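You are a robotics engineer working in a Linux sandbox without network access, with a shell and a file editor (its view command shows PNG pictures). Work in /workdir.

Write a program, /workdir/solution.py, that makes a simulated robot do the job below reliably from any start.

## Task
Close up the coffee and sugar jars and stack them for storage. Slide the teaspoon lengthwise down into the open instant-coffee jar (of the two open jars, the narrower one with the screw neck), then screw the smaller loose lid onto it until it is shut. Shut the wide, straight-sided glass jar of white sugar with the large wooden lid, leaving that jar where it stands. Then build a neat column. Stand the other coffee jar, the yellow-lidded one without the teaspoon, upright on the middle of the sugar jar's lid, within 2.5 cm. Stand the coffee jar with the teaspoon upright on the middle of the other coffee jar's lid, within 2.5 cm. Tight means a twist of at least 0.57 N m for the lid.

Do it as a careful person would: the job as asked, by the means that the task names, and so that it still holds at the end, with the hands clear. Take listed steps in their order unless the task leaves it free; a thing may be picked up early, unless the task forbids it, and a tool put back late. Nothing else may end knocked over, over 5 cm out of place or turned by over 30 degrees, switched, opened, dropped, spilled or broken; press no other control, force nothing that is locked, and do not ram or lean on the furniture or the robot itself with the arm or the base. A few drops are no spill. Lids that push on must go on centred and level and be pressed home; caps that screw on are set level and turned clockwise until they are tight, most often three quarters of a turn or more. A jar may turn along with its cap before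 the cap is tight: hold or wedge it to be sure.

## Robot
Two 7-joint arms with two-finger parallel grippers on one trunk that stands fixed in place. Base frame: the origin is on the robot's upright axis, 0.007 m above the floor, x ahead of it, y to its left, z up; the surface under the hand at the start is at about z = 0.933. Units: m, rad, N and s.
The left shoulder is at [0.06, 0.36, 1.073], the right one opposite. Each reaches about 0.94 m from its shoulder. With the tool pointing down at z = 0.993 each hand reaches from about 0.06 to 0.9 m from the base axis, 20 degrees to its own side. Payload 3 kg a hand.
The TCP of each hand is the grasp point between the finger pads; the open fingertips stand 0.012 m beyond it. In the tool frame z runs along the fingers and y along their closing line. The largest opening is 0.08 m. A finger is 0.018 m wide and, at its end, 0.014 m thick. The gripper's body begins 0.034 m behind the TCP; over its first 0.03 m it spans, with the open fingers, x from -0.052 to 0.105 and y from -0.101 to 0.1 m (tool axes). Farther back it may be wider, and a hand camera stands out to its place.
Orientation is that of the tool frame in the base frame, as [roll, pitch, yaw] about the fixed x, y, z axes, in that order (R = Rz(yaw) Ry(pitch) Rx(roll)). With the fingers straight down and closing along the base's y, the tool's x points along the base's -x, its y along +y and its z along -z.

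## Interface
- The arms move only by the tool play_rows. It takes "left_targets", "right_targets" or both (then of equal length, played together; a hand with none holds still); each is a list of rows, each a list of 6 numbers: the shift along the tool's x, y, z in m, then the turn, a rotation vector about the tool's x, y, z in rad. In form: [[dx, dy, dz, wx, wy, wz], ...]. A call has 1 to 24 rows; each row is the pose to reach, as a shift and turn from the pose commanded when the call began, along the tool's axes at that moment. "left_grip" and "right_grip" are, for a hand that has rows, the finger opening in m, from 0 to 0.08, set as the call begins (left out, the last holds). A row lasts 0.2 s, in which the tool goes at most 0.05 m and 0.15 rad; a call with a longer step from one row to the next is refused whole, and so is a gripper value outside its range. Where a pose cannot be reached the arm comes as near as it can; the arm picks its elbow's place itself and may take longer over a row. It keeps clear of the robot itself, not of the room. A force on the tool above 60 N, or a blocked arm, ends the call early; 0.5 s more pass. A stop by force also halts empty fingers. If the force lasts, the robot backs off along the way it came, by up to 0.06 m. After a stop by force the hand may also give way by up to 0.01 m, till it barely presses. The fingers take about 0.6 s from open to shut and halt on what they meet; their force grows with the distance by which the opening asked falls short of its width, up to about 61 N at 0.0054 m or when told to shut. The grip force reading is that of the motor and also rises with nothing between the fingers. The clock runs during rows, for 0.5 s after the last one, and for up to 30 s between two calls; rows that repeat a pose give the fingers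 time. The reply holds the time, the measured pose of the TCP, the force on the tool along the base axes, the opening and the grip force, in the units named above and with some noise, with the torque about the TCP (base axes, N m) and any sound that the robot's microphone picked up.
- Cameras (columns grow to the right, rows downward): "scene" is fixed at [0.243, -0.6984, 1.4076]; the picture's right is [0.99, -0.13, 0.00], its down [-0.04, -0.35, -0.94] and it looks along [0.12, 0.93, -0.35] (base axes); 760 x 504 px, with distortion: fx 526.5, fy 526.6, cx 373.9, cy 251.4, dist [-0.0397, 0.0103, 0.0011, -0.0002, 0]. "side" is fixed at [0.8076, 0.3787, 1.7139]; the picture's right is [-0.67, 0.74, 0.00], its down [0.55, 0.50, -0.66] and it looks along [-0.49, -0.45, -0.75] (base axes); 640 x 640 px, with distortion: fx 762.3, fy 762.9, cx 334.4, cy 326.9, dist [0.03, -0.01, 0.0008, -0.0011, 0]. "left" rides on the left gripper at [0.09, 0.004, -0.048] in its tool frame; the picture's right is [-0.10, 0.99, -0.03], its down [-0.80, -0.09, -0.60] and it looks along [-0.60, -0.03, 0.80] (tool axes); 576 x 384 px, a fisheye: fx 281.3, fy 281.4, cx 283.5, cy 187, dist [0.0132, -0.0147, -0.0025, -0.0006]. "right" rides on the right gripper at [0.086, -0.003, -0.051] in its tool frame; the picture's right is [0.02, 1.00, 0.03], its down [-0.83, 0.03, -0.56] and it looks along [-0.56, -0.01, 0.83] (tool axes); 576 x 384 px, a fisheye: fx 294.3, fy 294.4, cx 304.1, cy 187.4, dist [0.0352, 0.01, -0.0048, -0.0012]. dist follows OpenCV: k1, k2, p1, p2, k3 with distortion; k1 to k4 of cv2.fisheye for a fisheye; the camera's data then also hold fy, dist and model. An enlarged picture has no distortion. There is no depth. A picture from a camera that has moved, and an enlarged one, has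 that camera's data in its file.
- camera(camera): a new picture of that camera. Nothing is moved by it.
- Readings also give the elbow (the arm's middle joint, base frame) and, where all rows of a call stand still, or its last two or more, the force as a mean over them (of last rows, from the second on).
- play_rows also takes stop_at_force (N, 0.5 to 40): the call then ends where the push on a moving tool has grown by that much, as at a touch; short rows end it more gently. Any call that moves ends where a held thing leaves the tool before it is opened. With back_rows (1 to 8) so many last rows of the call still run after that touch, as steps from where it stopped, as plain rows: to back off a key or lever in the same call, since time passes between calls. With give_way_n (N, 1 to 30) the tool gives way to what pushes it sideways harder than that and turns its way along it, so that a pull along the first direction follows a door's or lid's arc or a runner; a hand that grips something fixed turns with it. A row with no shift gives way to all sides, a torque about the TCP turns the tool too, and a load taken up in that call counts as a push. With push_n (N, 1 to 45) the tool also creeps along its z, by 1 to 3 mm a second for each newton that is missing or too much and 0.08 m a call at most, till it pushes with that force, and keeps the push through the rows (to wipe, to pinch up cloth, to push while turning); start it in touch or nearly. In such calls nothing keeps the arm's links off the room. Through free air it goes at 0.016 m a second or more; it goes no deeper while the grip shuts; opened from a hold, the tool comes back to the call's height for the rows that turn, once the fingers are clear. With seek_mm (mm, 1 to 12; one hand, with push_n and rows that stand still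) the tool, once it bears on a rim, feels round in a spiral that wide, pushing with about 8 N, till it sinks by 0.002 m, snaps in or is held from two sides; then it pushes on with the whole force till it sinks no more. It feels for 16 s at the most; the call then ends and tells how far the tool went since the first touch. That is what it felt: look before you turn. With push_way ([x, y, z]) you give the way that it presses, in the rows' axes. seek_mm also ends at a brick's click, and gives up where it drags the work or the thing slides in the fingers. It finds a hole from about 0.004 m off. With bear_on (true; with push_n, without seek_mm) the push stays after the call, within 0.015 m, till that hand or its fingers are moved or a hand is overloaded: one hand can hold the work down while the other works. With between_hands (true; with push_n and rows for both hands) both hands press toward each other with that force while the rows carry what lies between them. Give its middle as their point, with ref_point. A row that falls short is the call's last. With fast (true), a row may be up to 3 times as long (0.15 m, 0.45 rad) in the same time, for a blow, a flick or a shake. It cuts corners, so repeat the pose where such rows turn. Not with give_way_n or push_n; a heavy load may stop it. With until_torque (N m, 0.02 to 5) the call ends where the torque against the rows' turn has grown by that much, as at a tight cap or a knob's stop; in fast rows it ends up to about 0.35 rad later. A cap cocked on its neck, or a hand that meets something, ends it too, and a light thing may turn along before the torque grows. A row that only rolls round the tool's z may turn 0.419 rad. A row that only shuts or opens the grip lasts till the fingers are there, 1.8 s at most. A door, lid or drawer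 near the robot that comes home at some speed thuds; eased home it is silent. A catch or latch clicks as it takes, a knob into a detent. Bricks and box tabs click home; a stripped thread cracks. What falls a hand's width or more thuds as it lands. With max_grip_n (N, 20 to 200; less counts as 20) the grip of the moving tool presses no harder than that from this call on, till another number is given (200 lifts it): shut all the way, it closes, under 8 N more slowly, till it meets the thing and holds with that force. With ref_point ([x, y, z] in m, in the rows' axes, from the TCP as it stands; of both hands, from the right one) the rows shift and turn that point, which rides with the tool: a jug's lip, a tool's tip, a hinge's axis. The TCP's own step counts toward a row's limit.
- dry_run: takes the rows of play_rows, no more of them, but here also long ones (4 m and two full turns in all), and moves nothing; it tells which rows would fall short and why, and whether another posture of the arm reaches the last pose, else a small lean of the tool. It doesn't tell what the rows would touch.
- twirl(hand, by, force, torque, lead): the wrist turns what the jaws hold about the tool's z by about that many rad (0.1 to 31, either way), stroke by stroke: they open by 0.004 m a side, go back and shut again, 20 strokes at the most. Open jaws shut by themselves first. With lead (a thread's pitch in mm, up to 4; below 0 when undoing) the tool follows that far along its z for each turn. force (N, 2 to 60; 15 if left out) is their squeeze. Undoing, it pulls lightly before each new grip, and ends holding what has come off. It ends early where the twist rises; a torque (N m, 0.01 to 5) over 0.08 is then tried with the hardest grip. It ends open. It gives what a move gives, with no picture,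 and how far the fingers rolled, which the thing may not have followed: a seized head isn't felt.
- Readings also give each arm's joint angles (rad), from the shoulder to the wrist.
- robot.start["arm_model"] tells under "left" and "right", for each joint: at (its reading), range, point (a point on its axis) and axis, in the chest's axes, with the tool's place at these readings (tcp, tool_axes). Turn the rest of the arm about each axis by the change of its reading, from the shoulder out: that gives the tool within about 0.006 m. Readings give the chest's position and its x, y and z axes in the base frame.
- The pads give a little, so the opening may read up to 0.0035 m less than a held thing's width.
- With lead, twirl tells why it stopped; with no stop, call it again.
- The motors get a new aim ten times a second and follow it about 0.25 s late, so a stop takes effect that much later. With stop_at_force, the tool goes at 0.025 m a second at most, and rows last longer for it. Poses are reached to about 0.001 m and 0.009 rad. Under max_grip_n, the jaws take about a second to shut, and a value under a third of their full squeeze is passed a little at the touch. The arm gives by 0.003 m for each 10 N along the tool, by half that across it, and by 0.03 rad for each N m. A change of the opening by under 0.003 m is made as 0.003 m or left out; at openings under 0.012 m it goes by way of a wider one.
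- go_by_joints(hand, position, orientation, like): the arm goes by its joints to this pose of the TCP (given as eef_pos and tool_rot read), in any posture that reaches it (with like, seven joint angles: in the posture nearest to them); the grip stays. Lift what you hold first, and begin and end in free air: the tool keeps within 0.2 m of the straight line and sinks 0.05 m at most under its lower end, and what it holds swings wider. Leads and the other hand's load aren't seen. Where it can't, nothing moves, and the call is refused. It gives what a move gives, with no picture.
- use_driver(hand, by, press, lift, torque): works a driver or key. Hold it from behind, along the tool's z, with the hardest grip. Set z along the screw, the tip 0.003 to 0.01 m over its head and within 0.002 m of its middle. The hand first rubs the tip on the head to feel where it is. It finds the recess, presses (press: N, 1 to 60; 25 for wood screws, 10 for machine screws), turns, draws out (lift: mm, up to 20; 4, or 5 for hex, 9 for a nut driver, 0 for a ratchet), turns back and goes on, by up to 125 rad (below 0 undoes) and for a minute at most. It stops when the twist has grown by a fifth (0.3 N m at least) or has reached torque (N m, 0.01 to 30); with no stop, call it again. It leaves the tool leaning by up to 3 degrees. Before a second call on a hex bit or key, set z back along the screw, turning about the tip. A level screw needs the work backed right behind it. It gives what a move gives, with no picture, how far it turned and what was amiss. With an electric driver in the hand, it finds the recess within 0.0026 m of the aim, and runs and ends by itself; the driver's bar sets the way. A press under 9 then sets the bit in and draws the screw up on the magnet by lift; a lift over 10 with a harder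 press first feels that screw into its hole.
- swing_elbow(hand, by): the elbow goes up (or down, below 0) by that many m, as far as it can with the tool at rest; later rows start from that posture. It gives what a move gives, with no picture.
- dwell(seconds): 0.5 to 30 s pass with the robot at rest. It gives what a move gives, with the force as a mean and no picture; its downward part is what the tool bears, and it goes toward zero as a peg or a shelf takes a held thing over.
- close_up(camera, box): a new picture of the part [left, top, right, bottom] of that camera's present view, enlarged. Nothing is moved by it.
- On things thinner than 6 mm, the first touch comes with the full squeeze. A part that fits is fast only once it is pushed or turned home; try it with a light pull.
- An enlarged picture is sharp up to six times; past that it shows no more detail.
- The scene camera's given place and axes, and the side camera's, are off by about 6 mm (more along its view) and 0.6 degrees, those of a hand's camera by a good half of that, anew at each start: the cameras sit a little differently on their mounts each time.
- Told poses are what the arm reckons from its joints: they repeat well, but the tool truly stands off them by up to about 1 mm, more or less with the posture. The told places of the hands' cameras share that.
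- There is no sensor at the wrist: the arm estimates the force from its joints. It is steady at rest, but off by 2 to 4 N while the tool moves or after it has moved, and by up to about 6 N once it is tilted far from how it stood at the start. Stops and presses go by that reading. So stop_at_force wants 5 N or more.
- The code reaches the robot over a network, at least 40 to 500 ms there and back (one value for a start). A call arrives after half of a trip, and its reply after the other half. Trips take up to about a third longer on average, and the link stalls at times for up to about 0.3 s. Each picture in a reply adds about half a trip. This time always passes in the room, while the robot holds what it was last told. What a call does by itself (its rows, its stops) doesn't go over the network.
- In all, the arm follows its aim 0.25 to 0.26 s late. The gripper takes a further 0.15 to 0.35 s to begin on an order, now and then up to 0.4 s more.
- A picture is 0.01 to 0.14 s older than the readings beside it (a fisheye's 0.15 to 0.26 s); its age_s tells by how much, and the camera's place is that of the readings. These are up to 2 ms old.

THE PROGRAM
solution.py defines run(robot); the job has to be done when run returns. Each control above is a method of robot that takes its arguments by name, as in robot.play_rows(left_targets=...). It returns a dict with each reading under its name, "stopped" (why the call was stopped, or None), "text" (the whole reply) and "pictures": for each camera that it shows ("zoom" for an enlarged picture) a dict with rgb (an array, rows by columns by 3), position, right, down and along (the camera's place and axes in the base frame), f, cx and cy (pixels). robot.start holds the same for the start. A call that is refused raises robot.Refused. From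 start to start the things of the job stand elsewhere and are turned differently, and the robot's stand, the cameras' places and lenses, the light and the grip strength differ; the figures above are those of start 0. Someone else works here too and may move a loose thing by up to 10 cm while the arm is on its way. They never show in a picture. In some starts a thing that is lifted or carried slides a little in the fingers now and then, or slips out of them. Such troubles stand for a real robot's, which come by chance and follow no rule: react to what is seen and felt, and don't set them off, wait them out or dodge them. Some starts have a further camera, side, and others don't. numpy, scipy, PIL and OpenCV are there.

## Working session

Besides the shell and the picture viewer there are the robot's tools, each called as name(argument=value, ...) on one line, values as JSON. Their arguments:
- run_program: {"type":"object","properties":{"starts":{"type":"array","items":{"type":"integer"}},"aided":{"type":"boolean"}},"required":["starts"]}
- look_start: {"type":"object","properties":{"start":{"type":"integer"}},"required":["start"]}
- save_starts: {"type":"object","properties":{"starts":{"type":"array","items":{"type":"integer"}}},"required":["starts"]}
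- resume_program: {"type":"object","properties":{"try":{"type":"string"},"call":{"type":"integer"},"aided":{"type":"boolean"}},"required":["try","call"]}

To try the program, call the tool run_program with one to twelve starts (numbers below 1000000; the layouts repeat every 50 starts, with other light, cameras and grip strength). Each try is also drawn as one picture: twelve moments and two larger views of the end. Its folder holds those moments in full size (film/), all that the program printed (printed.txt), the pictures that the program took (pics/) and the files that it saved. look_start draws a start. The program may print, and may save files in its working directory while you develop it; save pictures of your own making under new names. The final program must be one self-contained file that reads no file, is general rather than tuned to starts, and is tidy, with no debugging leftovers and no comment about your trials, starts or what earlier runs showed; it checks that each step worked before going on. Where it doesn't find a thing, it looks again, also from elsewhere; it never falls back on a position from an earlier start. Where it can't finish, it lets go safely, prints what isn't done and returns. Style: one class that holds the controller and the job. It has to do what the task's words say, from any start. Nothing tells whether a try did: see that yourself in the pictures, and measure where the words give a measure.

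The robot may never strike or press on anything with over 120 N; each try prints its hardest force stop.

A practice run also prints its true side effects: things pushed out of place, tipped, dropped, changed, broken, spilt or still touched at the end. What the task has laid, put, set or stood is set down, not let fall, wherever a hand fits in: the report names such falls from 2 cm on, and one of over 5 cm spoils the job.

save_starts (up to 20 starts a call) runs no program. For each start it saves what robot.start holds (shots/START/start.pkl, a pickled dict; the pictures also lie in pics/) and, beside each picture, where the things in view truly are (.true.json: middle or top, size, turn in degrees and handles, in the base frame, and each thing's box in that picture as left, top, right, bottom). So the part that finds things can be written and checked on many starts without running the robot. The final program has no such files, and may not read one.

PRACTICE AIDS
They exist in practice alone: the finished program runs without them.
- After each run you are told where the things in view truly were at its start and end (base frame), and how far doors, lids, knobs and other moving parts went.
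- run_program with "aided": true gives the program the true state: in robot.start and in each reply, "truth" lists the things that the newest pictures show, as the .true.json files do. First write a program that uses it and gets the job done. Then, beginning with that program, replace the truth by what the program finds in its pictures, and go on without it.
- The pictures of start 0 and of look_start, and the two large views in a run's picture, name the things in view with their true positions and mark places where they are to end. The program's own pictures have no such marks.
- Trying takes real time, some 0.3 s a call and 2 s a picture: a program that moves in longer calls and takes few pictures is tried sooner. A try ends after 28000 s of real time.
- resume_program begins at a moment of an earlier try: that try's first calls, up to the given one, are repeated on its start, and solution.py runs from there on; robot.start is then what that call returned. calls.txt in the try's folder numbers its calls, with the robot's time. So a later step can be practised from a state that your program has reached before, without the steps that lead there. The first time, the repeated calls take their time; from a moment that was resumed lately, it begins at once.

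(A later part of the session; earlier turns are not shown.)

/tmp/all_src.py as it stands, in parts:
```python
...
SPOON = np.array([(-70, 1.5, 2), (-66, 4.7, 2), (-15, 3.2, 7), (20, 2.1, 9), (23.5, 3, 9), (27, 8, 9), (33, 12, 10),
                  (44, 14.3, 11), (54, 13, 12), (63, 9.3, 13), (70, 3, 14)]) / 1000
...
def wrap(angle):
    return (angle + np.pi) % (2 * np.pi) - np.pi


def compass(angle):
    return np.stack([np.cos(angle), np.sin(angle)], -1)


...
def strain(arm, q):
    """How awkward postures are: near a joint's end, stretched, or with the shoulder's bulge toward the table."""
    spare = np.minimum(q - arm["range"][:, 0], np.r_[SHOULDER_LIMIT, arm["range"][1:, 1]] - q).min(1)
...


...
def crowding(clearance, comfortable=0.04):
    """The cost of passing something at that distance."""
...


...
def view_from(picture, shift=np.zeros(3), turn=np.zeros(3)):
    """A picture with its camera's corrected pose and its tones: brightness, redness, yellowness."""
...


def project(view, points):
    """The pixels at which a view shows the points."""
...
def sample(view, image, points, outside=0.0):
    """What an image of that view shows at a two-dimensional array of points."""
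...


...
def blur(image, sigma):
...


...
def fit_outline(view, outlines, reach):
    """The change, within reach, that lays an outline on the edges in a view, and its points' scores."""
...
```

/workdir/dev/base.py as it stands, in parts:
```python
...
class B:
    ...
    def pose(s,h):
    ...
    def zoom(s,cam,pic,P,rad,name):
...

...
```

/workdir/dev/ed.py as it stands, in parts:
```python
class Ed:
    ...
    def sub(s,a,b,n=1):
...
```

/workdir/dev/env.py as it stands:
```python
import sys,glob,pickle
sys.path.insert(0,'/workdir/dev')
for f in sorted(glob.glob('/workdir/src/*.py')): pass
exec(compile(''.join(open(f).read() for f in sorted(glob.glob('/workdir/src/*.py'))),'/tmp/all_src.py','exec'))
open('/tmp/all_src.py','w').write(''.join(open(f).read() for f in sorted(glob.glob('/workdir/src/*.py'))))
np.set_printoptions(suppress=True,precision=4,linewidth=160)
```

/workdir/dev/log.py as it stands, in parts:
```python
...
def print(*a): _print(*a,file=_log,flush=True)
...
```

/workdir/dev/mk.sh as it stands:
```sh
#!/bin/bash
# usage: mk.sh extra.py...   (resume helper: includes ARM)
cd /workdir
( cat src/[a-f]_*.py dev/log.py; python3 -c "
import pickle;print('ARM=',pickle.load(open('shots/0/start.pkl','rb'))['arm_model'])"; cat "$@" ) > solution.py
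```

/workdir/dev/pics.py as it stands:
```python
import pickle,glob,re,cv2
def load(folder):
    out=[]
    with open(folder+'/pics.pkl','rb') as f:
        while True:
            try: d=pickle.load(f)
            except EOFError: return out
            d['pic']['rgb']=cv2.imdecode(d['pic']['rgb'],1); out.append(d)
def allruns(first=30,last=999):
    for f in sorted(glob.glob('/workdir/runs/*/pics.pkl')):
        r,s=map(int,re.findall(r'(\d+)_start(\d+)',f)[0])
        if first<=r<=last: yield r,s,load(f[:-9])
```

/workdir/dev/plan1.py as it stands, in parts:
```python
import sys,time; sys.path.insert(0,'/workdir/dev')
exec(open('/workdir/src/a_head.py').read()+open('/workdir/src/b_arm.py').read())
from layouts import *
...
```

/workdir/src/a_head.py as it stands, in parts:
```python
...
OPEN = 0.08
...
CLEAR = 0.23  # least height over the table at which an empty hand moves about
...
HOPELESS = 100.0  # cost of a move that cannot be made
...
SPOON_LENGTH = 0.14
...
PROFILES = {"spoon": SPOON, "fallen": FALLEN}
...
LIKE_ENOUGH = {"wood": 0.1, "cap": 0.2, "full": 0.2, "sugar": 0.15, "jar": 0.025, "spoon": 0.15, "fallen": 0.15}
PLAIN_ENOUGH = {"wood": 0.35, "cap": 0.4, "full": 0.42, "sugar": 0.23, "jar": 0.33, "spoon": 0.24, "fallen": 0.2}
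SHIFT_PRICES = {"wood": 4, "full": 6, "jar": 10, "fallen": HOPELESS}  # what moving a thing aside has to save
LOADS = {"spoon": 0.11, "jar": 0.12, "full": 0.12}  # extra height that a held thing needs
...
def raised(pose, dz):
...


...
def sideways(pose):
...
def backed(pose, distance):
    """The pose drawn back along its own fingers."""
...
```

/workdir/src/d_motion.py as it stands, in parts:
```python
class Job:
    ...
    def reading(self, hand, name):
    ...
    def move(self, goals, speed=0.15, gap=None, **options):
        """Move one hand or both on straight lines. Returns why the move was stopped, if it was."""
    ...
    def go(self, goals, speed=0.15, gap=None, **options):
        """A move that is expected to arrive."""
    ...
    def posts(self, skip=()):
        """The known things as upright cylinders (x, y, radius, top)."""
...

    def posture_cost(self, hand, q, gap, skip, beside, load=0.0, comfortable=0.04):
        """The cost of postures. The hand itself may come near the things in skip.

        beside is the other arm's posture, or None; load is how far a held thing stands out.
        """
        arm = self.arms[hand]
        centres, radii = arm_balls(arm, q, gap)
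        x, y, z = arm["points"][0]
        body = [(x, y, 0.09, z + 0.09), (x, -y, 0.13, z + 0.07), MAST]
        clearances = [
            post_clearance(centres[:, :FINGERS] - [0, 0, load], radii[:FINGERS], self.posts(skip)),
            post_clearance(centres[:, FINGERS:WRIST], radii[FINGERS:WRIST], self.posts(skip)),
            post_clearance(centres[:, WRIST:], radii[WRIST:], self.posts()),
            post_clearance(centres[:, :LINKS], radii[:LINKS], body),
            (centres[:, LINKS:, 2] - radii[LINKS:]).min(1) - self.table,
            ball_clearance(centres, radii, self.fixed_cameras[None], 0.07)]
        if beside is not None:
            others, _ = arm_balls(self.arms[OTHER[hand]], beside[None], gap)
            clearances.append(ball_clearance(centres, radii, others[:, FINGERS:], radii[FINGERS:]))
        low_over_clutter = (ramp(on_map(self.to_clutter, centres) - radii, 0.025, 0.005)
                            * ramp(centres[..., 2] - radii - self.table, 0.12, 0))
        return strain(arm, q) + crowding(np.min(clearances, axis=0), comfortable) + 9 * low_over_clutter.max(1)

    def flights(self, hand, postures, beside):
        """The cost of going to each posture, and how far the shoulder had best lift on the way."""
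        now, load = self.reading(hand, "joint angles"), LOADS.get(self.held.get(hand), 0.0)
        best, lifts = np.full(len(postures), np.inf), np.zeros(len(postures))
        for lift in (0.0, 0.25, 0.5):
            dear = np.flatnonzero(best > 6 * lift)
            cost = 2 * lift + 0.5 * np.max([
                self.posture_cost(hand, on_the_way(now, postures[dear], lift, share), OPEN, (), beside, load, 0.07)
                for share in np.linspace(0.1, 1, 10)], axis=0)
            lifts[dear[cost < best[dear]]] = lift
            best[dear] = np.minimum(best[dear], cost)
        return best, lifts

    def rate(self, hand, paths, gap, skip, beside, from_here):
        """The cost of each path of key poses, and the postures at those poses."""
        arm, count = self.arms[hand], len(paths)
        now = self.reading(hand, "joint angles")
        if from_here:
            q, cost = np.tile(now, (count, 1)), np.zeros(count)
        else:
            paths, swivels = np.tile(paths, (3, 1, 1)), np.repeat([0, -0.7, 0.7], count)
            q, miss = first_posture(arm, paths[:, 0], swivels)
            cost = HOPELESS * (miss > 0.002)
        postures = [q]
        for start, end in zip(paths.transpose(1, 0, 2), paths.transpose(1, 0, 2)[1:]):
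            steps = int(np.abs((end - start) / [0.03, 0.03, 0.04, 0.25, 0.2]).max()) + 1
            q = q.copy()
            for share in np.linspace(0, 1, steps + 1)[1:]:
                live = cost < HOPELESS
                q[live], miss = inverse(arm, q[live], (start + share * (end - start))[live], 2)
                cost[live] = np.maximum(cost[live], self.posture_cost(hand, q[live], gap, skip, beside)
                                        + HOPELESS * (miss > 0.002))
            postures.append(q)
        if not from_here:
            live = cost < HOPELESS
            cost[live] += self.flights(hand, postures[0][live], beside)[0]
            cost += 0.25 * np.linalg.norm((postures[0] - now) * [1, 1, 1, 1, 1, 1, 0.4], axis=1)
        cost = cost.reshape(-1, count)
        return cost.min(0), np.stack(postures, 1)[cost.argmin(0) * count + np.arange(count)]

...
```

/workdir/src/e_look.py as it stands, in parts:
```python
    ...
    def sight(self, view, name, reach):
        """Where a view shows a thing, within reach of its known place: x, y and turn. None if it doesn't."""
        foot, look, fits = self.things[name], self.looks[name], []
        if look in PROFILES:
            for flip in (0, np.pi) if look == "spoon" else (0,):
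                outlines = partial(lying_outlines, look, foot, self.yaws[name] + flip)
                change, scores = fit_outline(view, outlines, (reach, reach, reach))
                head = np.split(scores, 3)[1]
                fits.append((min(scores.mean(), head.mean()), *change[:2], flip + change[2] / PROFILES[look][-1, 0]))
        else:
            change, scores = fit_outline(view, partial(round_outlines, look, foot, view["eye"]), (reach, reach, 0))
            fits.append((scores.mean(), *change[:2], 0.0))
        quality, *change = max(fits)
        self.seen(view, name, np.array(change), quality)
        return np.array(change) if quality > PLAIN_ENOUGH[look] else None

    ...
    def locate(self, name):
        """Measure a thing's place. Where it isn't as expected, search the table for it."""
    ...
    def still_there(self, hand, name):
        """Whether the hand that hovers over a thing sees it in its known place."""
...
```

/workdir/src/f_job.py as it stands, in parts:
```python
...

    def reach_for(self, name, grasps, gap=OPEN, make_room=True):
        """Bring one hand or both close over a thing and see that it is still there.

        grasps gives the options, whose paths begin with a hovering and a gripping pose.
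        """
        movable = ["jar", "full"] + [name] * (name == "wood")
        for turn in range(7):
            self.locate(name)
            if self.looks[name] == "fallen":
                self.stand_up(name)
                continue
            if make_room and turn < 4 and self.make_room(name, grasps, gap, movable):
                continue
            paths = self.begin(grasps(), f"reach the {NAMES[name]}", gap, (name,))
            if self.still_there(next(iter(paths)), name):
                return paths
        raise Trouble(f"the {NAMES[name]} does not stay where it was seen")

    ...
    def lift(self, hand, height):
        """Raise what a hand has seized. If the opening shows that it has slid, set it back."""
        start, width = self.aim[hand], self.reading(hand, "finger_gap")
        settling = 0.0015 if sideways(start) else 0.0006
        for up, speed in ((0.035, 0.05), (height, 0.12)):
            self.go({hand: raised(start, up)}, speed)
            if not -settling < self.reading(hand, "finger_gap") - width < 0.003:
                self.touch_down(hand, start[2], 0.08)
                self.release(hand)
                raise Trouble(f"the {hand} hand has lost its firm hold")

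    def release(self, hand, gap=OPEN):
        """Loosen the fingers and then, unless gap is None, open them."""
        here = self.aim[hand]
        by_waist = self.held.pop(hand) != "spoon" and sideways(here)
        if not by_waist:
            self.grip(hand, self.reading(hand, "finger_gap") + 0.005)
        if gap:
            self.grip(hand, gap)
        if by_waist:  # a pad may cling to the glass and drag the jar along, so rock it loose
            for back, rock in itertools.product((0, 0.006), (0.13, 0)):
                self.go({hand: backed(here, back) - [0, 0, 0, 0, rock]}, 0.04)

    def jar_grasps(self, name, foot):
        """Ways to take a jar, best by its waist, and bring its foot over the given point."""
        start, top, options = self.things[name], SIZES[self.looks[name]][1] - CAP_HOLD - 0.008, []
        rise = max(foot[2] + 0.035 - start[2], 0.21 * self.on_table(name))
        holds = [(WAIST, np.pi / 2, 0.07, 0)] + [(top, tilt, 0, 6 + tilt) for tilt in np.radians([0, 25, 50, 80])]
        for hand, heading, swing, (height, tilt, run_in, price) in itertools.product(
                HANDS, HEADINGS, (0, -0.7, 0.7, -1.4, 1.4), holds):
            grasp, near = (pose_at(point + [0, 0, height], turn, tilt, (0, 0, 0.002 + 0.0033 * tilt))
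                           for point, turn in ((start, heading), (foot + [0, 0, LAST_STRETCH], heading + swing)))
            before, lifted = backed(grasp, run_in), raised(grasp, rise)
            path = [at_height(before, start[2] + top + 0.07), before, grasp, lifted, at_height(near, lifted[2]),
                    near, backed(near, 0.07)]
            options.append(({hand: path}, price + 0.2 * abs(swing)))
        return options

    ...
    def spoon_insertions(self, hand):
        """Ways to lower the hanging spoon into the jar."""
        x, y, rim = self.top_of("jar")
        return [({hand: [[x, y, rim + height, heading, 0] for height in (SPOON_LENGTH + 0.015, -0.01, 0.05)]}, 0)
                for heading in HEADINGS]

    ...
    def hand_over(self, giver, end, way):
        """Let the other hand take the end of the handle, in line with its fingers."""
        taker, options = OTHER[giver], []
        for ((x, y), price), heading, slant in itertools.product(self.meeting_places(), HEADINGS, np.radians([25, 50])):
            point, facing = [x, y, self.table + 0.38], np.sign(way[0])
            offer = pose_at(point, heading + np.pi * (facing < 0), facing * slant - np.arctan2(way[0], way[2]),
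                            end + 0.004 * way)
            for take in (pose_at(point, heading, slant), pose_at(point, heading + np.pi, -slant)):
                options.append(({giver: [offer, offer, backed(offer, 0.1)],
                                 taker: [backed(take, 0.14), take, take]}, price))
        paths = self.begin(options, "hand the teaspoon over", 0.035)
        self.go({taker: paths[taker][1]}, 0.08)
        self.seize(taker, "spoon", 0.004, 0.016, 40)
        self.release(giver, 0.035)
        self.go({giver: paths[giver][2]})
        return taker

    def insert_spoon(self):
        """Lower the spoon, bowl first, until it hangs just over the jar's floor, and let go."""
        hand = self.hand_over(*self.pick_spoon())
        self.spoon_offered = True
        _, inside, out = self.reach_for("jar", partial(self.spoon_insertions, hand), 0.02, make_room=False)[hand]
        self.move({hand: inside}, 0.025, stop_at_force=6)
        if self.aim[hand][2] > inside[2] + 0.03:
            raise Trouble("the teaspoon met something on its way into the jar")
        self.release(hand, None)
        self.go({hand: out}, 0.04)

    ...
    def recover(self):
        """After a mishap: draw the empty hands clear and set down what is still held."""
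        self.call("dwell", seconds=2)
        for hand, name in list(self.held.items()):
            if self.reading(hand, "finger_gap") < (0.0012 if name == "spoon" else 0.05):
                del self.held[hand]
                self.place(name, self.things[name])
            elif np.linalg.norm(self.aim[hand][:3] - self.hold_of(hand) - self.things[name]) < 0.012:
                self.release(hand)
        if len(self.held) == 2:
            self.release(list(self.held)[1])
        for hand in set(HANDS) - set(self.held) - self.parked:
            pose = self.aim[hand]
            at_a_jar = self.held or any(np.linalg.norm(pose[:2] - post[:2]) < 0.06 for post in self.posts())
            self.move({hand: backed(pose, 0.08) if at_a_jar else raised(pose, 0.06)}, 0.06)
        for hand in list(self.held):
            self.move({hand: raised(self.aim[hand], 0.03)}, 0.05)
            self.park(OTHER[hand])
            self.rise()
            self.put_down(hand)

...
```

View /tmp/m427.png

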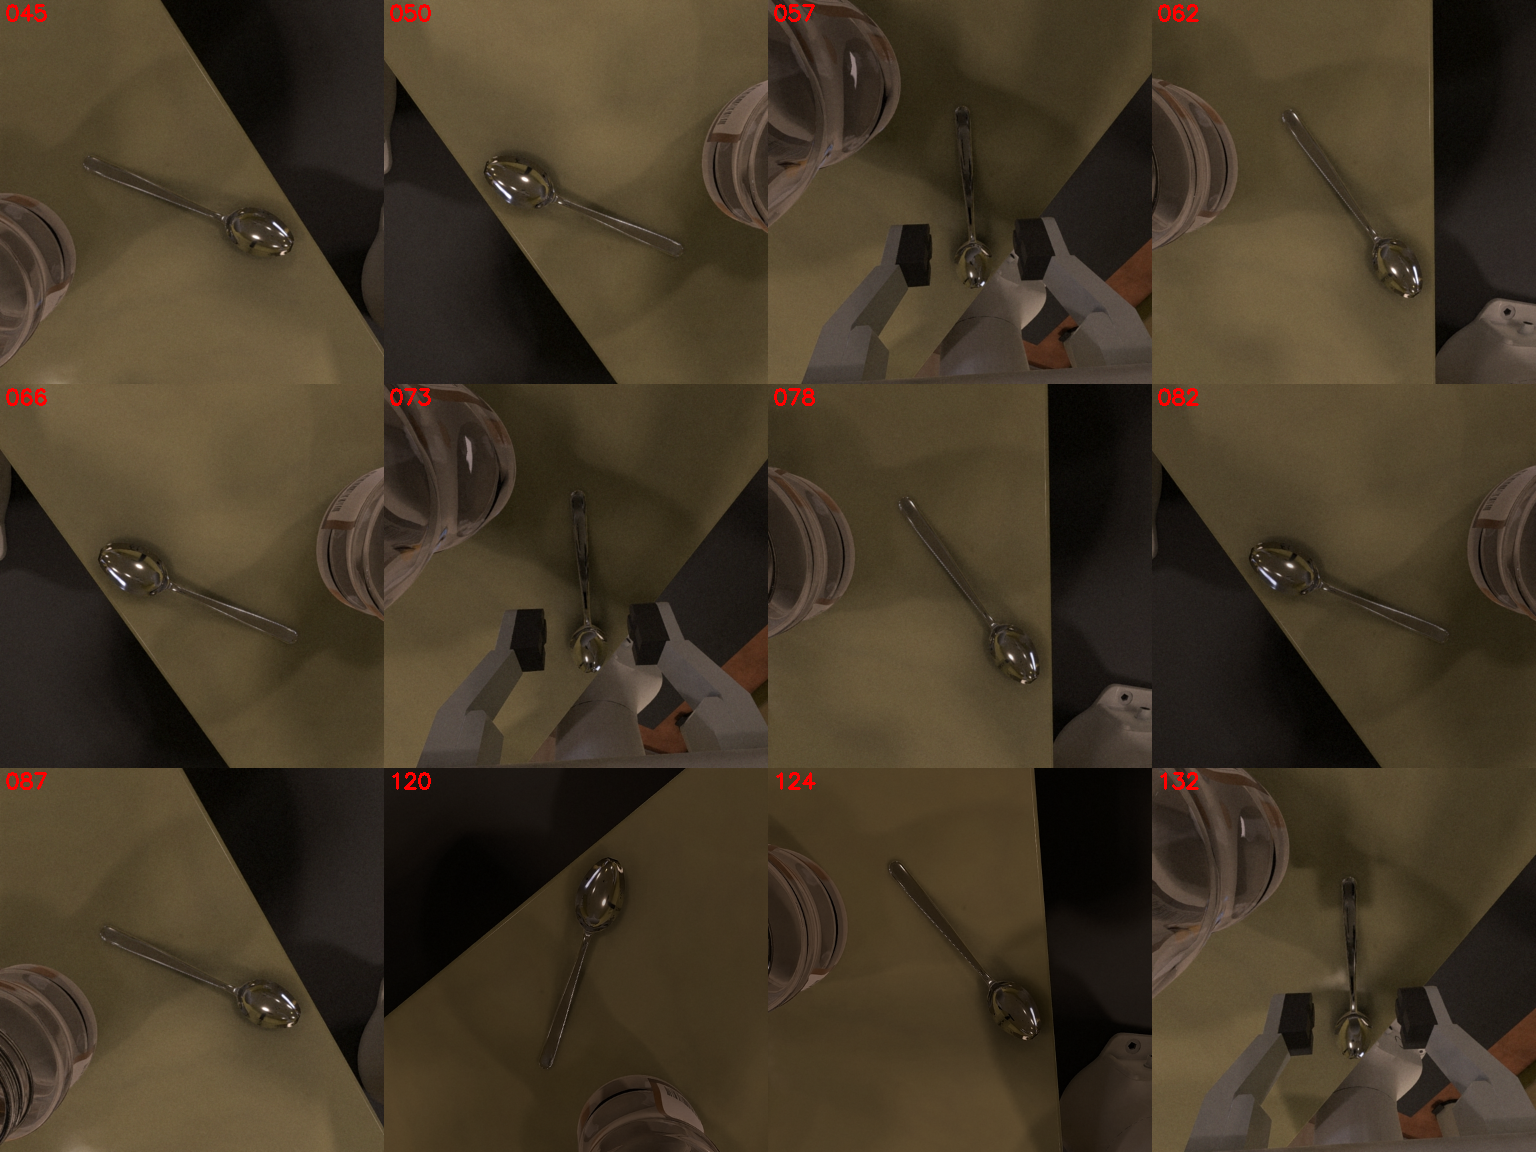

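save_starts(starts=[427,416,411])

```text
shots/427: start.pkl, pics/000_scene.true.json, pics/000_right.true.json, pics/000_left.true.json, pics/000_side.true.json
shots/416: start.pkl, pics/000_scene.true.json, pics/000_right.true.json, pics/000_left.true.json, pics/000_side.true.json
shots/411: start.pkl, pics/000_scene.true.json, pics/000_right.true.json, pics/000_left.true.json, pics/000_side.true.json
```

```bash
cd /workdir && cat > dev/mkspoon.py <<'E'
exec(open('/workdir/dev/env.py').read())
from pics import *
out=[]
for r,s,ps in allruns(36,999):
    for d in ps:
        if d['name']=='spoon' and d['tag'] in('inspect','still_there') and 'spoon' in d['tr'] and 'spoon' in d['things']:
            p=d['pic']; 
            if 'tool' not in p: continue
            out.append(dict(id=f"{r}_{s}_{d['n']}",tag=d['tag'],pic=dict(p,rgb=cv2.imencode('.png',p['rgb'])[1]),mount=d['mount'][p['hand']],foot=d['things']['spoon'],yaw=d['yaw'],tr=d['tr']['spoon']))
pickle.dump(out,open('/tmp/spoonset.pkl','wb'))
print(len(out),sum(o['tag']=='inspect' for o in out))
E
python3 dev/mkspoon.py; ls shots/427 shots/427/pics; python3 -c "
import json;d=json.load(open('shots/427/pics/000_side.true.json'));print([t for t in d if 'spoon' in t['name']] if isinstance(d,list) else d.keys())"
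```

```text
355 260
shots/427:
pics
start.pkl

shots/427/pics:
000_left.json
000_left.png
000_left.true.json
000_right.json
000_right.png
000_right.true.json
000_scene.json
000_scene.png
000_scene.true.json
000_side.json
000_side.png
000_side.true.json
dict_keys(['time_s', 'things'])
```

```bash
cd /workdir && cat > dev/mkspoon2.py <<'E'
exec(open('/workdir/dev/env.py').read())
import json,os
out=pickle.load(open('/tmp/spoonset.pkl','rb'))
out=[o for o in out if not o['id'].startswith('62')]
for s,lim in ((427,260),(416,200)):
    t=[t for f in glob.glob(f'shots/{s}/pics/*.true.json') for t in json.load(open(f))['things'] if 'spoon' in t['name']][0]
    tr=np.r_[t['centre'],t['yaw'],t['tilt'],t['foot_top_z']]
    print(tr)
    for f in sorted(glob.glob(f'runs/062_start{s}/pics/*zoom.png')):
        n=int(os.path.basename(f).split('_')[0])
        if n>lim: continue
        p={k:np.array(v) if isinstance(v,list) else v for k,v in json.load(open(f[:-3]+'json')).items()}
        p['rgb']=cv2.imread(f)[...,::-1].copy(); p['tool']=np.eye(3); p['hand']='left'
        v=view_from(p); px=project(v,tr[:3])/p['rgb'].shape[1::-1]
        if np.abs(px-0.5).max()<0.12:
            foot=np.r_[tr[:2],tr[5]]
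            out.append(dict(id=f'62_{s}_{n}',tag='still_there' if p['position'][2]<1.2 else 'inspect',pic=dict(p,rgb=cv2.imencode('.png',p['rgb'])[1]),mount=np.zeros(6),foot=foot,yaw=np.radians(tr[3]),tr=tr))
print(len(out)); pickle.dump(out,open('/tmp/spoonset.pkl','wb'))
E
python3 dev/mkspoon2.py
cat > dev/t_sp.py <<'E'
exec(open('/workdir/dev/env.py').read())
S=pickle.load(open('/tmp/spoonset.pkl','rb'))
rng=np.random.default_rng(0); res=[]
for o in S:
    p=dict(o['pic'],rgb=cv2.imdecode(o['pic']['rgb'],1))
    view=view_from(p,*(o['mount'].reshape(2,3)@p['tool'].T))
    off=np.linalg.norm(o['foot'][:2]-o['tr'][:2]); dy=wrap(o['yaw']-np.radians(o['tr'][3]))
    hyps=[('pos' if off<0.012 and abs(dy)<0.2 else 'flip' if off<0.02 and abs(dy)>2.9 else 'moved',o['foot'],o['yaw'])]
    if hyps[0][0]=='pos':
        hyps+=[('flip',o['foot'],o['yaw']+np.pi),('neg',o['foot']+np.r_[rng.uniform(0.025,0.06)*compass(rng.uniform(0,7)),0],o['yaw']+rng.normal()*0.3),
          ('along',o['foot']+np.r_[rng.choice([-1,1])*rng.uniform(0.025,0.04)*compass(o['yaw']),0],o['yaw'])]
    for kind,foot,yaw in hyps:
        ch,sc=fit_outline(view,partial(lying_outlines,'spoon',foot,yaw),(0.012,)*3)
        res.append(dict(id=o['id'],tag=o['tag'],kind=kind,foot=foot,yaw=yaw,ch=ch,sc=sc))
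pickle.dump(res,open('/tmp/spoonfits.pkl','wb'))
E
time python3 dev/t_sp.py
```

```text
[  0.215   0.151   0.948 126.      0.      0.941   0.956]
[   0.365   -0.001    0.938 -127.       0.       0.931    0.945]
386
real	1m27.670s
user	1m22.533s
sys	0m9.408s
```

```bash
cd /workdir && cat > dev/t_sp2.py <<'E'
exec(open('/workdir/dev/env.py').read())
R=pickle.load(open('/tmp/spoonfits.pkl','rb'))
S={o['id']:o for o in pickle.load(open('/tmp/spoonset.pkl','rb'))}
from functools import lru_cache
@lru_cache(2)
def vw(i):
    o=S[i]; p=dict(o['pic'],rgb=cv2.imdecode(o['pic']['rgb'],1))
    return view_from(p,*(o['mount'].reshape(2,3)@p['tool'].T))
for r in R:
    sc=r['sc']; a,b,c=np.split(sc,3); r['mean']=sc.mean(); r['head']=b.mean(); r['stem']=np.r_[a,c].mean(); r['min']=min(r['mean'],r['head'])
    r['sides']=min(a.mean(),c.mean())
    v=vw(r['id']); yaw=r['yaw']+r['ch'][2]/0.07
    al,ac=np.meshgrid(np.arange(-0.09,0.0905,0.0005),np.arange(-0.03,0.0305,0.0005),indexing='ij')
    z=(al+1j*ac)*np.exp(1j*yaw)
    pts=r['foot']+np.r_[r['ch'][:2],0]+np.dstack([z.real,z.imag,np.interp(al,SPOON[:,0],SPOON[:,2])])
    im=sample(v,v['tones'][...,0],pts)
    busy=np.abs(blur(im,1)-blur(im,3))
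    half=np.interp(al,*SPOON.T[:2],left=-1,right=-1)
    ins=busy[(abs(ac)<half)&(abs(ac)>0.005)&(al>0.02)].mean()
    out=np.median(busy[(abs(ac)>half+0.004)&(abs(ac)<half+0.012)&(al>-0.07)])
    r['bowl']=(ins-out)/(ins+out+0.01); r['ins']=ins
    r['comb']=min(r['mean'],r['bowl']*0.6); r['prod']=r['mean']*max(r['bowl'],0)
for key in ('min','mean','head','stem','bowl','prod'):
    print(key)
    for tag in ('inspect','still_there'):
        for kind in ('pos','flip','moved','neg','along'):
            v=np.array([r[key] for r in R if r['tag']==tag and r['kind']==kind])
            if len(v): print(f'  {tag[:5]} {kind:6}{len(v):4}',np.percentile(v,[0,2,10,50] if kind=='pos' else [100,98,90,50]).round(2))
pickle.dump(R,open('/tmp/spoonfits.pkl','wb'))
E
python3 dev/t_sp2.py
```

```text
min
  inspe pos    226 [0.15 0.22 0.29 0.44]
  inspe flip   227 [0.24 0.18 0.13 0.07]
  inspe moved   60 [0.16 0.15 0.13 0.07]
  inspe neg    226 [0.25 0.18 0.13 0.06]
  inspe along  226 [0.34 0.24 0.16 0.08]
  still pos     94 [0.12 0.16 0.21 0.35]
  still flip    94 [0.21 0.2  0.16 0.07]
  still moved    5 [0.12 0.12 0.12 0.05]
  still neg     94 [0.19 0.17 0.13 0.07]
  still along   94 [0.28 0.24 0.17 0.08]
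mean
  inspe pos    226 [0.28 0.29 0.37 0.45]
  inspe flip   227 [0.27 0.25 0.23 0.2 ]
  inspe moved   60 [0.33 0.29 0.25 0.09]
  inspe neg    226 [0.36 0.27 0.2  0.1 ]
  inspe along  226 [0.43 0.37 0.33 0.25]
  still pos     94 [0.28 0.31 0.35 0.42]
  still flip    94 [0.26 0.24 0.23 0.2 ]
  still moved    5 [0.13 0.13 0.12 0.07]
  still neg     94 [0.3  0.24 0.18 0.11]
  still along   94 [0.4  0.38 0.32 0.24]
head
  inspe pos    226 [0.15 0.22 0.3  0.45]
  inspe flip   227 [0.25 0.18 0.13 0.07]
  inspe moved   60 [0.27 0.25 0.15 0.09]
  inspe neg    226 [0.4  0.32 0.19 0.07]
  inspe along  226 [0.34 0.24 0.17 0.08]
  still pos     94 [0.12 0.16 0.21 0.36]
  still flip    94 [0.24 0.22 0.16 0.07]
  still moved    5 [0.12 0.12 0.12 0.06]
  still neg     94 [0.25 0.23 0.19 0.08]
  still along   94 [0.28 0.24 0.18 0.08]
stem
  inspe pos    226 [0.24 0.31 0.38 0.46]
  inspe flip   227 [0.36 0.35 0.31 0.26]
  inspe moved   60 [0.47 0.42 0.32 0.09]
  inspe neg    226 [0.44 0.37 0.26 0.1 ]
  inspe along  226 [0.49 0.47 0.43 0.34]
  still pos     94 [0.31 0.33 0.36 0.45]
  still flip    94 [0.35 0.33 0.31 0.26]
  still moved    5 [0.13 0.13 0.13 0.08]
  still neg     94 [0.41 0.35 0.24 0.11]
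  still along   94 [0.48 0.47 0.41 0.31]
bowl
  inspe pos    226 [0.67 0.71 0.76 0.82]
  inspe flip   227 [0.69 0.65 0.59 0.45]
  inspe moved   60 [0.78 0.73 0.58 0.3 ]
  inspe neg    226 [0.87 0.83 0.76 0.43]
  inspe along  226 [0.83 0.82 0.78 0.69]
  still pos     94 [0.62 0.63 0.71 0.79]
  still flip    94 [0.69 0.63 0.57 0.38]
  still moved    5 [0.09 0.09 0.07 0.02]
  still neg     94 [0.86 0.85 0.8  0.56]
  still along   94 [0.87 0.84 0.81 0.71]
prod
  inspe pos    226 [0.19 0.21 0.28 0.37]
  inspe flip   227 [0.16 0.14 0.12 0.09]
  inspe moved   60 [0.13 0.13 0.1  0.03]
  inspe neg    226 [0.28 0.2  0.13 0.04]
  inspe along  226 [0.35 0.29 0.25 0.17]
  still pos     94 [0.21 0.21 0.25 0.33]
  still flip    94 [0.17 0.14 0.12 0.07]
  still moved    5 [0.01 0.01 0.01 0.  ]
  still neg     94 [0.19 0.16 0.12 0.06]
  still along   94 [0.31 0.29 0.25 0.17]
```

```bash
cd /workdir && cat > dev/t_sp3.py <<'E'
exec(open('/workdir/dev/env.py').read())
S=pickle.load(open('/tmp/spoonset.pkl','rb'))
from multiprocessing import Pool
cv2.setNumThreads(1)
def one(i):
    o=S[i]; res=[]; rng=np.random.default_rng(i)
    p=dict(o['pic'],rgb=cv2.imdecode(o['pic']['rgb'],1))
    view=view_from(p,*(o['mount'].reshape(2,3)@p['tool'].T))
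    off=np.linalg.norm(o['foot'][:2]-o['tr'][:2]); dy=wrap(o['yaw']-np.radians(o['tr'][3]))
    hyps=[('pos' if off<0.012 and abs(dy)<0.2 else 'moved',o['foot'],o['yaw'])]
    if hyps[0][0]=='pos':
        hyps+=[('neg',o['foot']+np.r_[rng.uniform(0.025,0.1)*compass(rng.uniform(0,7)),0],o['yaw']+rng.normal()*0.3),
          ('along',o['foot']+np.r_[rng.choice([-1,1])*rng.uniform(0.02,0.08)*compass(o['yaw']),0],o['yaw'])]
    for kind,foot,yaw in hyps:
        fits=[]
        for flip,sh in itertools.product((0,np.pi),(-0.05,-0.025,0,0.025,0.05)):
            ch,sc=fit_outline(view,partial(lying_outlines,'spoon',foot+np.r_[sh*compass(yaw),0],yaw+flip),(0.013,)*3)
            a,b,c=np.split(sc,3)
            pos=foot[:2]+sh*compass(yaw)+ch[:2]
            fits.append((sc.mean(),b.mean(),a.mean(),c.mean(),np.linalg.norm(pos-o['tr'][:2]),abs(wrap(yaw+flip+ch[2]/0.07-np.radians(o['tr'][3]))),sh))
        res.append(dict(id=o['id'],tag=o['tag'],kind=kind,fits=np.array(fits)))
    return res
with Pool(2) as p: R=sum(p.map(one,range(len(S))),[])
pickle.dump(R,open('/tmp/spoonfits3.pkl','wb'))
E
time OMP_NUM_THREADS=1 python3 dev/t_sp3.py
cat > dev/t_sp4.py <<'E'
import pickle,numpy as np
R=pickle.load(open('/tmp/spoonfits3.pkl','rb'))
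Q={'mean':lambda f:f[:,0],'min':lambda f:f[:,:2].min(1),'min2':lambda f:np.minimum(f[:,0],2*f[:,1]),'min2all':lambda f:np.minimum(f[:,0],2*f[:,1:4].min(1)),'geo':lambda f:np.prod(np.maximum(f[:,1:4],0),1)**(1/3)}
for lim in (0.03,0.06):
  for k,q in Q.items():
    good,bad,wrongpos=[],[],0
    for r in R:
        f=r['fits']; f=f[abs(f[:,6])<lim]; v=q(f); i=v.argmax(); ok=f[i,4]<0.009 and f[i,5]<0.1
        if r['kind']=='pos':
            good.append(v[i]) if ok else None; wrongpos+=not ok
        elif not ok: bad.append(v[i])
    print(lim,k,'pos',len(good),wrongpos,np.percentile(good,[0,1,5]).round(2),'bad',len(bad),np.percentile(bad,[100,99,95,80]).round(2))
E
python3 dev/t_sp4.py
```

```text
0.03 mean pos 317 3 [0.28 0.29 0.34] bad 525 [0.34 0.33 0.29 0.23]
0.03 min pos 318 2 [0.15 0.18 0.23] bad 533 [0.24 0.2  0.17 0.14]
0.03 min2 pos 316 4 [0.26 0.28 0.33] bad 524 [0.34 0.31 0.24 0.17]
0.03 min2all pos 316 4 [0.26 0.28 0.33] bad 527 [0.34 0.31 0.23 0.16]
0.03 geo pos 318 2 [0.26 0.27 0.32] bad 524 [0.32 0.29 0.25 0.17]
0.06 mean pos 317 3 [0.28 0.29 0.34] bad 362 [0.41 0.34 0.28 0.2 ]
0.06 min pos 317 3 [0.16 0.19 0.24] bad 370 [0.25 0.21 0.17 0.14]
0.06 min2 pos 316 4 [0.26 0.28 0.33] bad 362 [0.33 0.3  0.24 0.17]
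0.06 min2all pos 316 4 [0.26 0.28 0.33] bad 366 [0.33 0.3  0.21 0.16]
0.06 geo pos 318 2 [0.26 0.27 0.32] bad 364 [0.36 0.31 0.22 0.16]
real	5m57.980s
user	9m53.416s
sys	1m4.418s
```

```bash
cd /workdir && cat > dev/t_sp5.py <<'E'
import pickle,numpy as np
np.set_printoptions(suppress=True,precision=3,linewidth=160)
R=pickle.load(open('/tmp/spoonfits3.pkl','rb'))
q=lambda f:np.prod(np.maximum(f[:,1:4],0),1)**(1/3)
for r in R:
    f=r['fits']; v=q(f); i=v.argmax(); ok=f[i,4]<0.009 and f[i,5]<0.1
    if not ok and (r['kind']=='pos' or v[i]>0.23): print(r['id'],r['tag'][:3],r['kind'],round(v[i],2),f[i])
E
python3 dev/t_sp5.py
```

```text
36_12_108 ins along 0.29 [0.328 0.181 0.543 0.26  0.009 0.064 0.05 ]
36_12_117 sti pos 0.36 [0.363 0.307 0.423 0.358 0.009 0.018 0.   ]
36_12_117 sti along 0.36 [0.37  0.251 0.443 0.415 0.012 0.035 0.05 ]
38_15_31 ins along 0.31 [0.343 0.157 0.451 0.422 0.01  0.003 0.05 ]
38_22_29 ins along 0.23 [ 0.262  0.133  0.214  0.438  0.011  0.032 -0.05 ]
40_27_42 ins pos 0.33 [ 0.354  0.186  0.379  0.497  0.009  0.036 -0.025]
40_33_42 ins along 0.23 [ 0.266  0.125  0.222  0.451  0.012  0.019 -0.05 ]
40_35_36 ins along 0.24 [ 0.27   0.125  0.382  0.301  0.012  0.033 -0.05 ]
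44_75_95 ins along 0.26 [ 0.293  0.115  0.355  0.41   0.012  0.118 -0.05 ]
50_80_42 ins along 0.25 [0.298 0.098 0.411 0.385 0.011 0.023 0.05 ]
50_82_40 ins along 0.26 [ 0.275  0.154  0.32   0.35   0.01   0.026 -0.05 ]
50_84_38 ins along 0.31 [0.352 0.149 0.456 0.451 0.01  0.023 0.05 ]
50_86_46 sti along 0.3 [0.322 0.172 0.467 0.328 0.012 0.006 0.05 ]
56_313_38 ins along 0.36 [0.41  0.166 0.544 0.52  0.009 0.01  0.05 ]
67_411_133 ins along 0.3 [0.346 0.141 0.405 0.491 0.009 0.045 0.05 ]
67_411_169 ins along 0.24 [0.307 0.084 0.364 0.471 0.012 0.034 0.05 ]
62_427_132 sti along 0.26 [ 0.277  0.144  0.3    0.387  0.01   0.01  -0.05 ]
```

```bash
cd /workdir && cat > /tmp/e1.py <<'E'
import sys; sys.path.insert(0,'dev')
from ed import Ed
with Ed('src/a_head.py') as e:
    e.sub('"jar": 0.33, "spoon": 0.24,','"jar": 0.33, "spoon": 0.2,')
with Ed('src/e_look.py') as e:
    e.sub('''            for flip in (0, np.pi) if look == "spoon" else (0,):
                outlines = partial(lying_outlines, look, foot, self.yaws[name] + flip)
                change, scores = fit_outline(view, outlines, (reach, reach, reach))
                head = np.split(scores, 3)[1]
                fits.append((min(scores.mean(), head.mean()), *change[:2], flip + change[2] / PROFILES[look][-1, 0]))
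''','''            for flip, along in itertools.product((0, np.pi), (0, -0.025, 0.025)) if look == "spoon" else [(0, 0)]:
                slide = along * compass(self.yaws[name])
                outlines = partial(lying_outlines, look, foot + [*slide, 0], self.yaws[name] + flip)
                change, scores = fit_outline(view, outlines, (reach, reach, reach))
                sides_and_head = np.maximum(0, scores.reshape(3, -1).mean(1))
                fits.append((np.cbrt(sides_and_head.prod()), *(slide + change[:2]),
                             flip + change[2] / PROFILES[look][-1, 0]))
''')
with Ed('src/d_motion.py') as e:
    e.sub('''    def posture_cost(self, hand, q, gap, skip, beside, load=0.0, comfortable=0.04):
        """The cost of postures. The hand itself may come near the things in skip.

        beside is the other arm's posture, or None; load is how far a held thing stands out.
        """
        arm = self.arms[hand]
''','''    def posture_cost(self, hand, q, gap, skip, beside, flying=False):
        """The cost of postures. The hand itself may come near the things in skip.

        beside is the other arm's posture, or None. In flight the arm wants more room, but may be stretched.
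        """
        arm = self.arms[hand]
        load, comfortable, most_strain = (LOADS.get(self.held.get(hand), 0), 0.07, 9) if flying else (0, 0.04, np.inf)
''')
    e.sub('''        return strain(arm, q) + crowding(np.min(clearances, axis=0), comfortable) + 9 * low_over_clutter.max(1)
''','''        return (np.minimum(strain(arm, q), most_strain) + crowding(np.min(clearances, axis=0), comfortable)
                + 9 * low_over_clutter.max(1))
''')
    e.sub('''        now, load = self.reading(hand, "joint angles"), LOADS.get(self.held.get(hand), 0.0)
''','''        now = self.reading(hand, "joint angles")
''')
    e.sub('OPEN, (), beside, load, 0.07)','OPEN, (), beside, flying=True)')
    e.sub('''            cost = HOPELESS * (miss > 0.002)
''','''            cost = HOPELESS * ((miss > 0.002) | (strain(arm, q) > HOPELESS))
''')
with Ed('src/f_job.py') as e:
    e.sub('def reach_for(self, name, grasps, gap=OPEN, make_room=True):','def reach_for(self, name, grasps, gap=OPEN, make_room=True, measured=False):')
    e.sub('''        grasps gives the options, whose paths begin with a hovering and a gripping pose.
        """
        movable = ["jar", "full"] + [name] * (name == "wood")
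        for turn in range(7):
            self.locate(name)
''','''        grasps gives the options, whose paths begin with a hovering and a gripping pose. Where the view
        from there is poor, a place that has been measured alike three times will do.
        """
        movable, doubted = ["jar", "full"] + [name] * (name == "wood"), []
        for turn in range(7):
            if turn or not measured:
                self.locate(name)
''')
    e.sub('''            if self.still_there(next(iter(paths)), name):
                return paths
''','''            doubted = [place for place in doubted if np.linalg.norm(place - self.things[name]) < 0.004]
            if self.still_there(next(iter(paths)), name) or len(doubted) == 2:
                return paths
            doubted.append(self.things[name])
''')
    e.sub('''        settling = 0.0015 if sideways(start) else 0.0006
        for up, speed in ((0.035, 0.05), (height, 0.12)):
            self.go({hand: raised(start, up)}, speed)
''','''        settling = 0.004 if sideways(start) else 0.0006
        for up in np.linspace(0, height, int(height / 0.05) + 2)[1:]:
            self.go({hand: raised(start, up)}, 0.04)
''')
    e.sub('"""Raise what a hand has seized.','"""Gently raise what a hand has seized.')
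    e.sub('itertools.product((0, 0.006), (0.13, 0))','itertools.product((0.002, 0.008), (0.13, 0))')
    e.sub('0.002 + 0.0033 * tilt','0.002 + 0.002 * tilt')
    e.sub('end + 0.004 * way','end + 0.009 * way')
    e.sub('(SPOON_LENGTH + 0.015, -0.01, 0.05)','(SPOON_LENGTH + 0.015, -0.011, 0.05)')
    e.sub('''        _, inside, out = self.reach_for("jar", partial(self.spoon_insertions, hand), 0.02, make_room=False)[hand]
''','''        insertions = partial(self.spoon_insertions, hand)
        _, inside, out = self.reach_for("jar", insertions, 0.02, make_room=False, measured=True)[hand]
''')
    e.sub('''            at_a_jar = self.held or any(np.linalg.norm(pose[:2] - post[:2]) < 0.06 for post in self.posts())
            self.move({hand: backed(pose, 0.08) if at_a_jar else raised(pose, 0.06)}, 0.06)
''','''            if self.held or any(np.hypot(*(pose[:2] - [x, y])) < 0.06 and pose[2] < top + 0.06
                                for x, y, _, top in self.posts()):
                self.move({hand: backed(pose, 0.08)}, 0.06)
            elif pose[2] < self.table + CLEAR:
                self.move({hand: raised(pose, 0.06)}, 0.06)
''')
E
python3 /tmp/e1.py && cat > dev/t_fal.py <<'E'
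exec(open('/workdir/dev/env.py').read())
from pics import *
for r,s,ps in allruns(40,999):
    for d in ps:
        n=d['name']
        if n and d.get('looks',{}).get(n)=='fallen' and 'yaws' in d:
            p=d['pic']; view=view_from(p,*(d['mount'][p['hand']].reshape(2,3)@p['tool'].T))
            out=[]
            for foot,yaw in ((d['things'][n],d['yaws'][n]),(d['things'][n]+[0.04,0.03,0],d['yaws'][n]+0.4),(d['things'][n],d['yaws'][n]+np.pi)):
                ch,sc=fit_outline(view,partial(lying_outlines,'fallen',foot,yaw),(0.014,)*3); m=np.maximum(0,sc.reshape(3,-1).mean(1))
                out.append(f'min {min(m.mean(),m[1]):.2f} geo {np.cbrt(m.prod()):.2f}')
            print(r,s,d['n'],*out,sep=' | ')
E
python3 dev/t_fal.py | head -20
```

```text
40 | 36 | 313 | min 0.48 geo 0.46 | min 0.00 geo 0.02 | min 0.27 geo 0.24
40 | 36 | 317 | min 0.46 geo 0.43 | min 0.05 geo 0.08 | min 0.21 geo 0.20
44 | 76 | 420 | min 0.44 geo 0.42 | min 0.04 geo 0.06 | min 0.29 geo 0.29
44 | 76 | 423 | min 0.45 geo 0.43 | min 0.03 geo 0.04 | min 0.23 geo 0.23
44 | 76 | 447 | min 0.15 geo 0.10 | min 0.05 geo 0.05 | min 0.03 geo 0.07
44 | 76 | 451 | min 0.05 geo 0.04 | min 0.02 geo 0.03 | min 0.03 geo 0.05
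44 | 76 | 480 | min 0.42 geo 0.40 | min 0.05 geo 0.05 | min 0.29 geo 0.26
44 | 76 | 483 | min 0.42 geo 0.39 | min 0.05 geo 0.05 | min 0.26 geo 0.24
44 | 77 | 347 | min 0.46 geo 0.44 | min 0.11 geo 0.00 | min 0.23 geo 0.20
44 | 77 | 351 | min 0.42 geo 0.38 | min 0.01 geo 0.05 | min 0.27 geo 0.24
```

```bash
cd /workdir && dev/mk.sh dev/seeing.py && python3 -m pyflakes solution.py | head
```

```text
python3.13: No module named pyflakes
```

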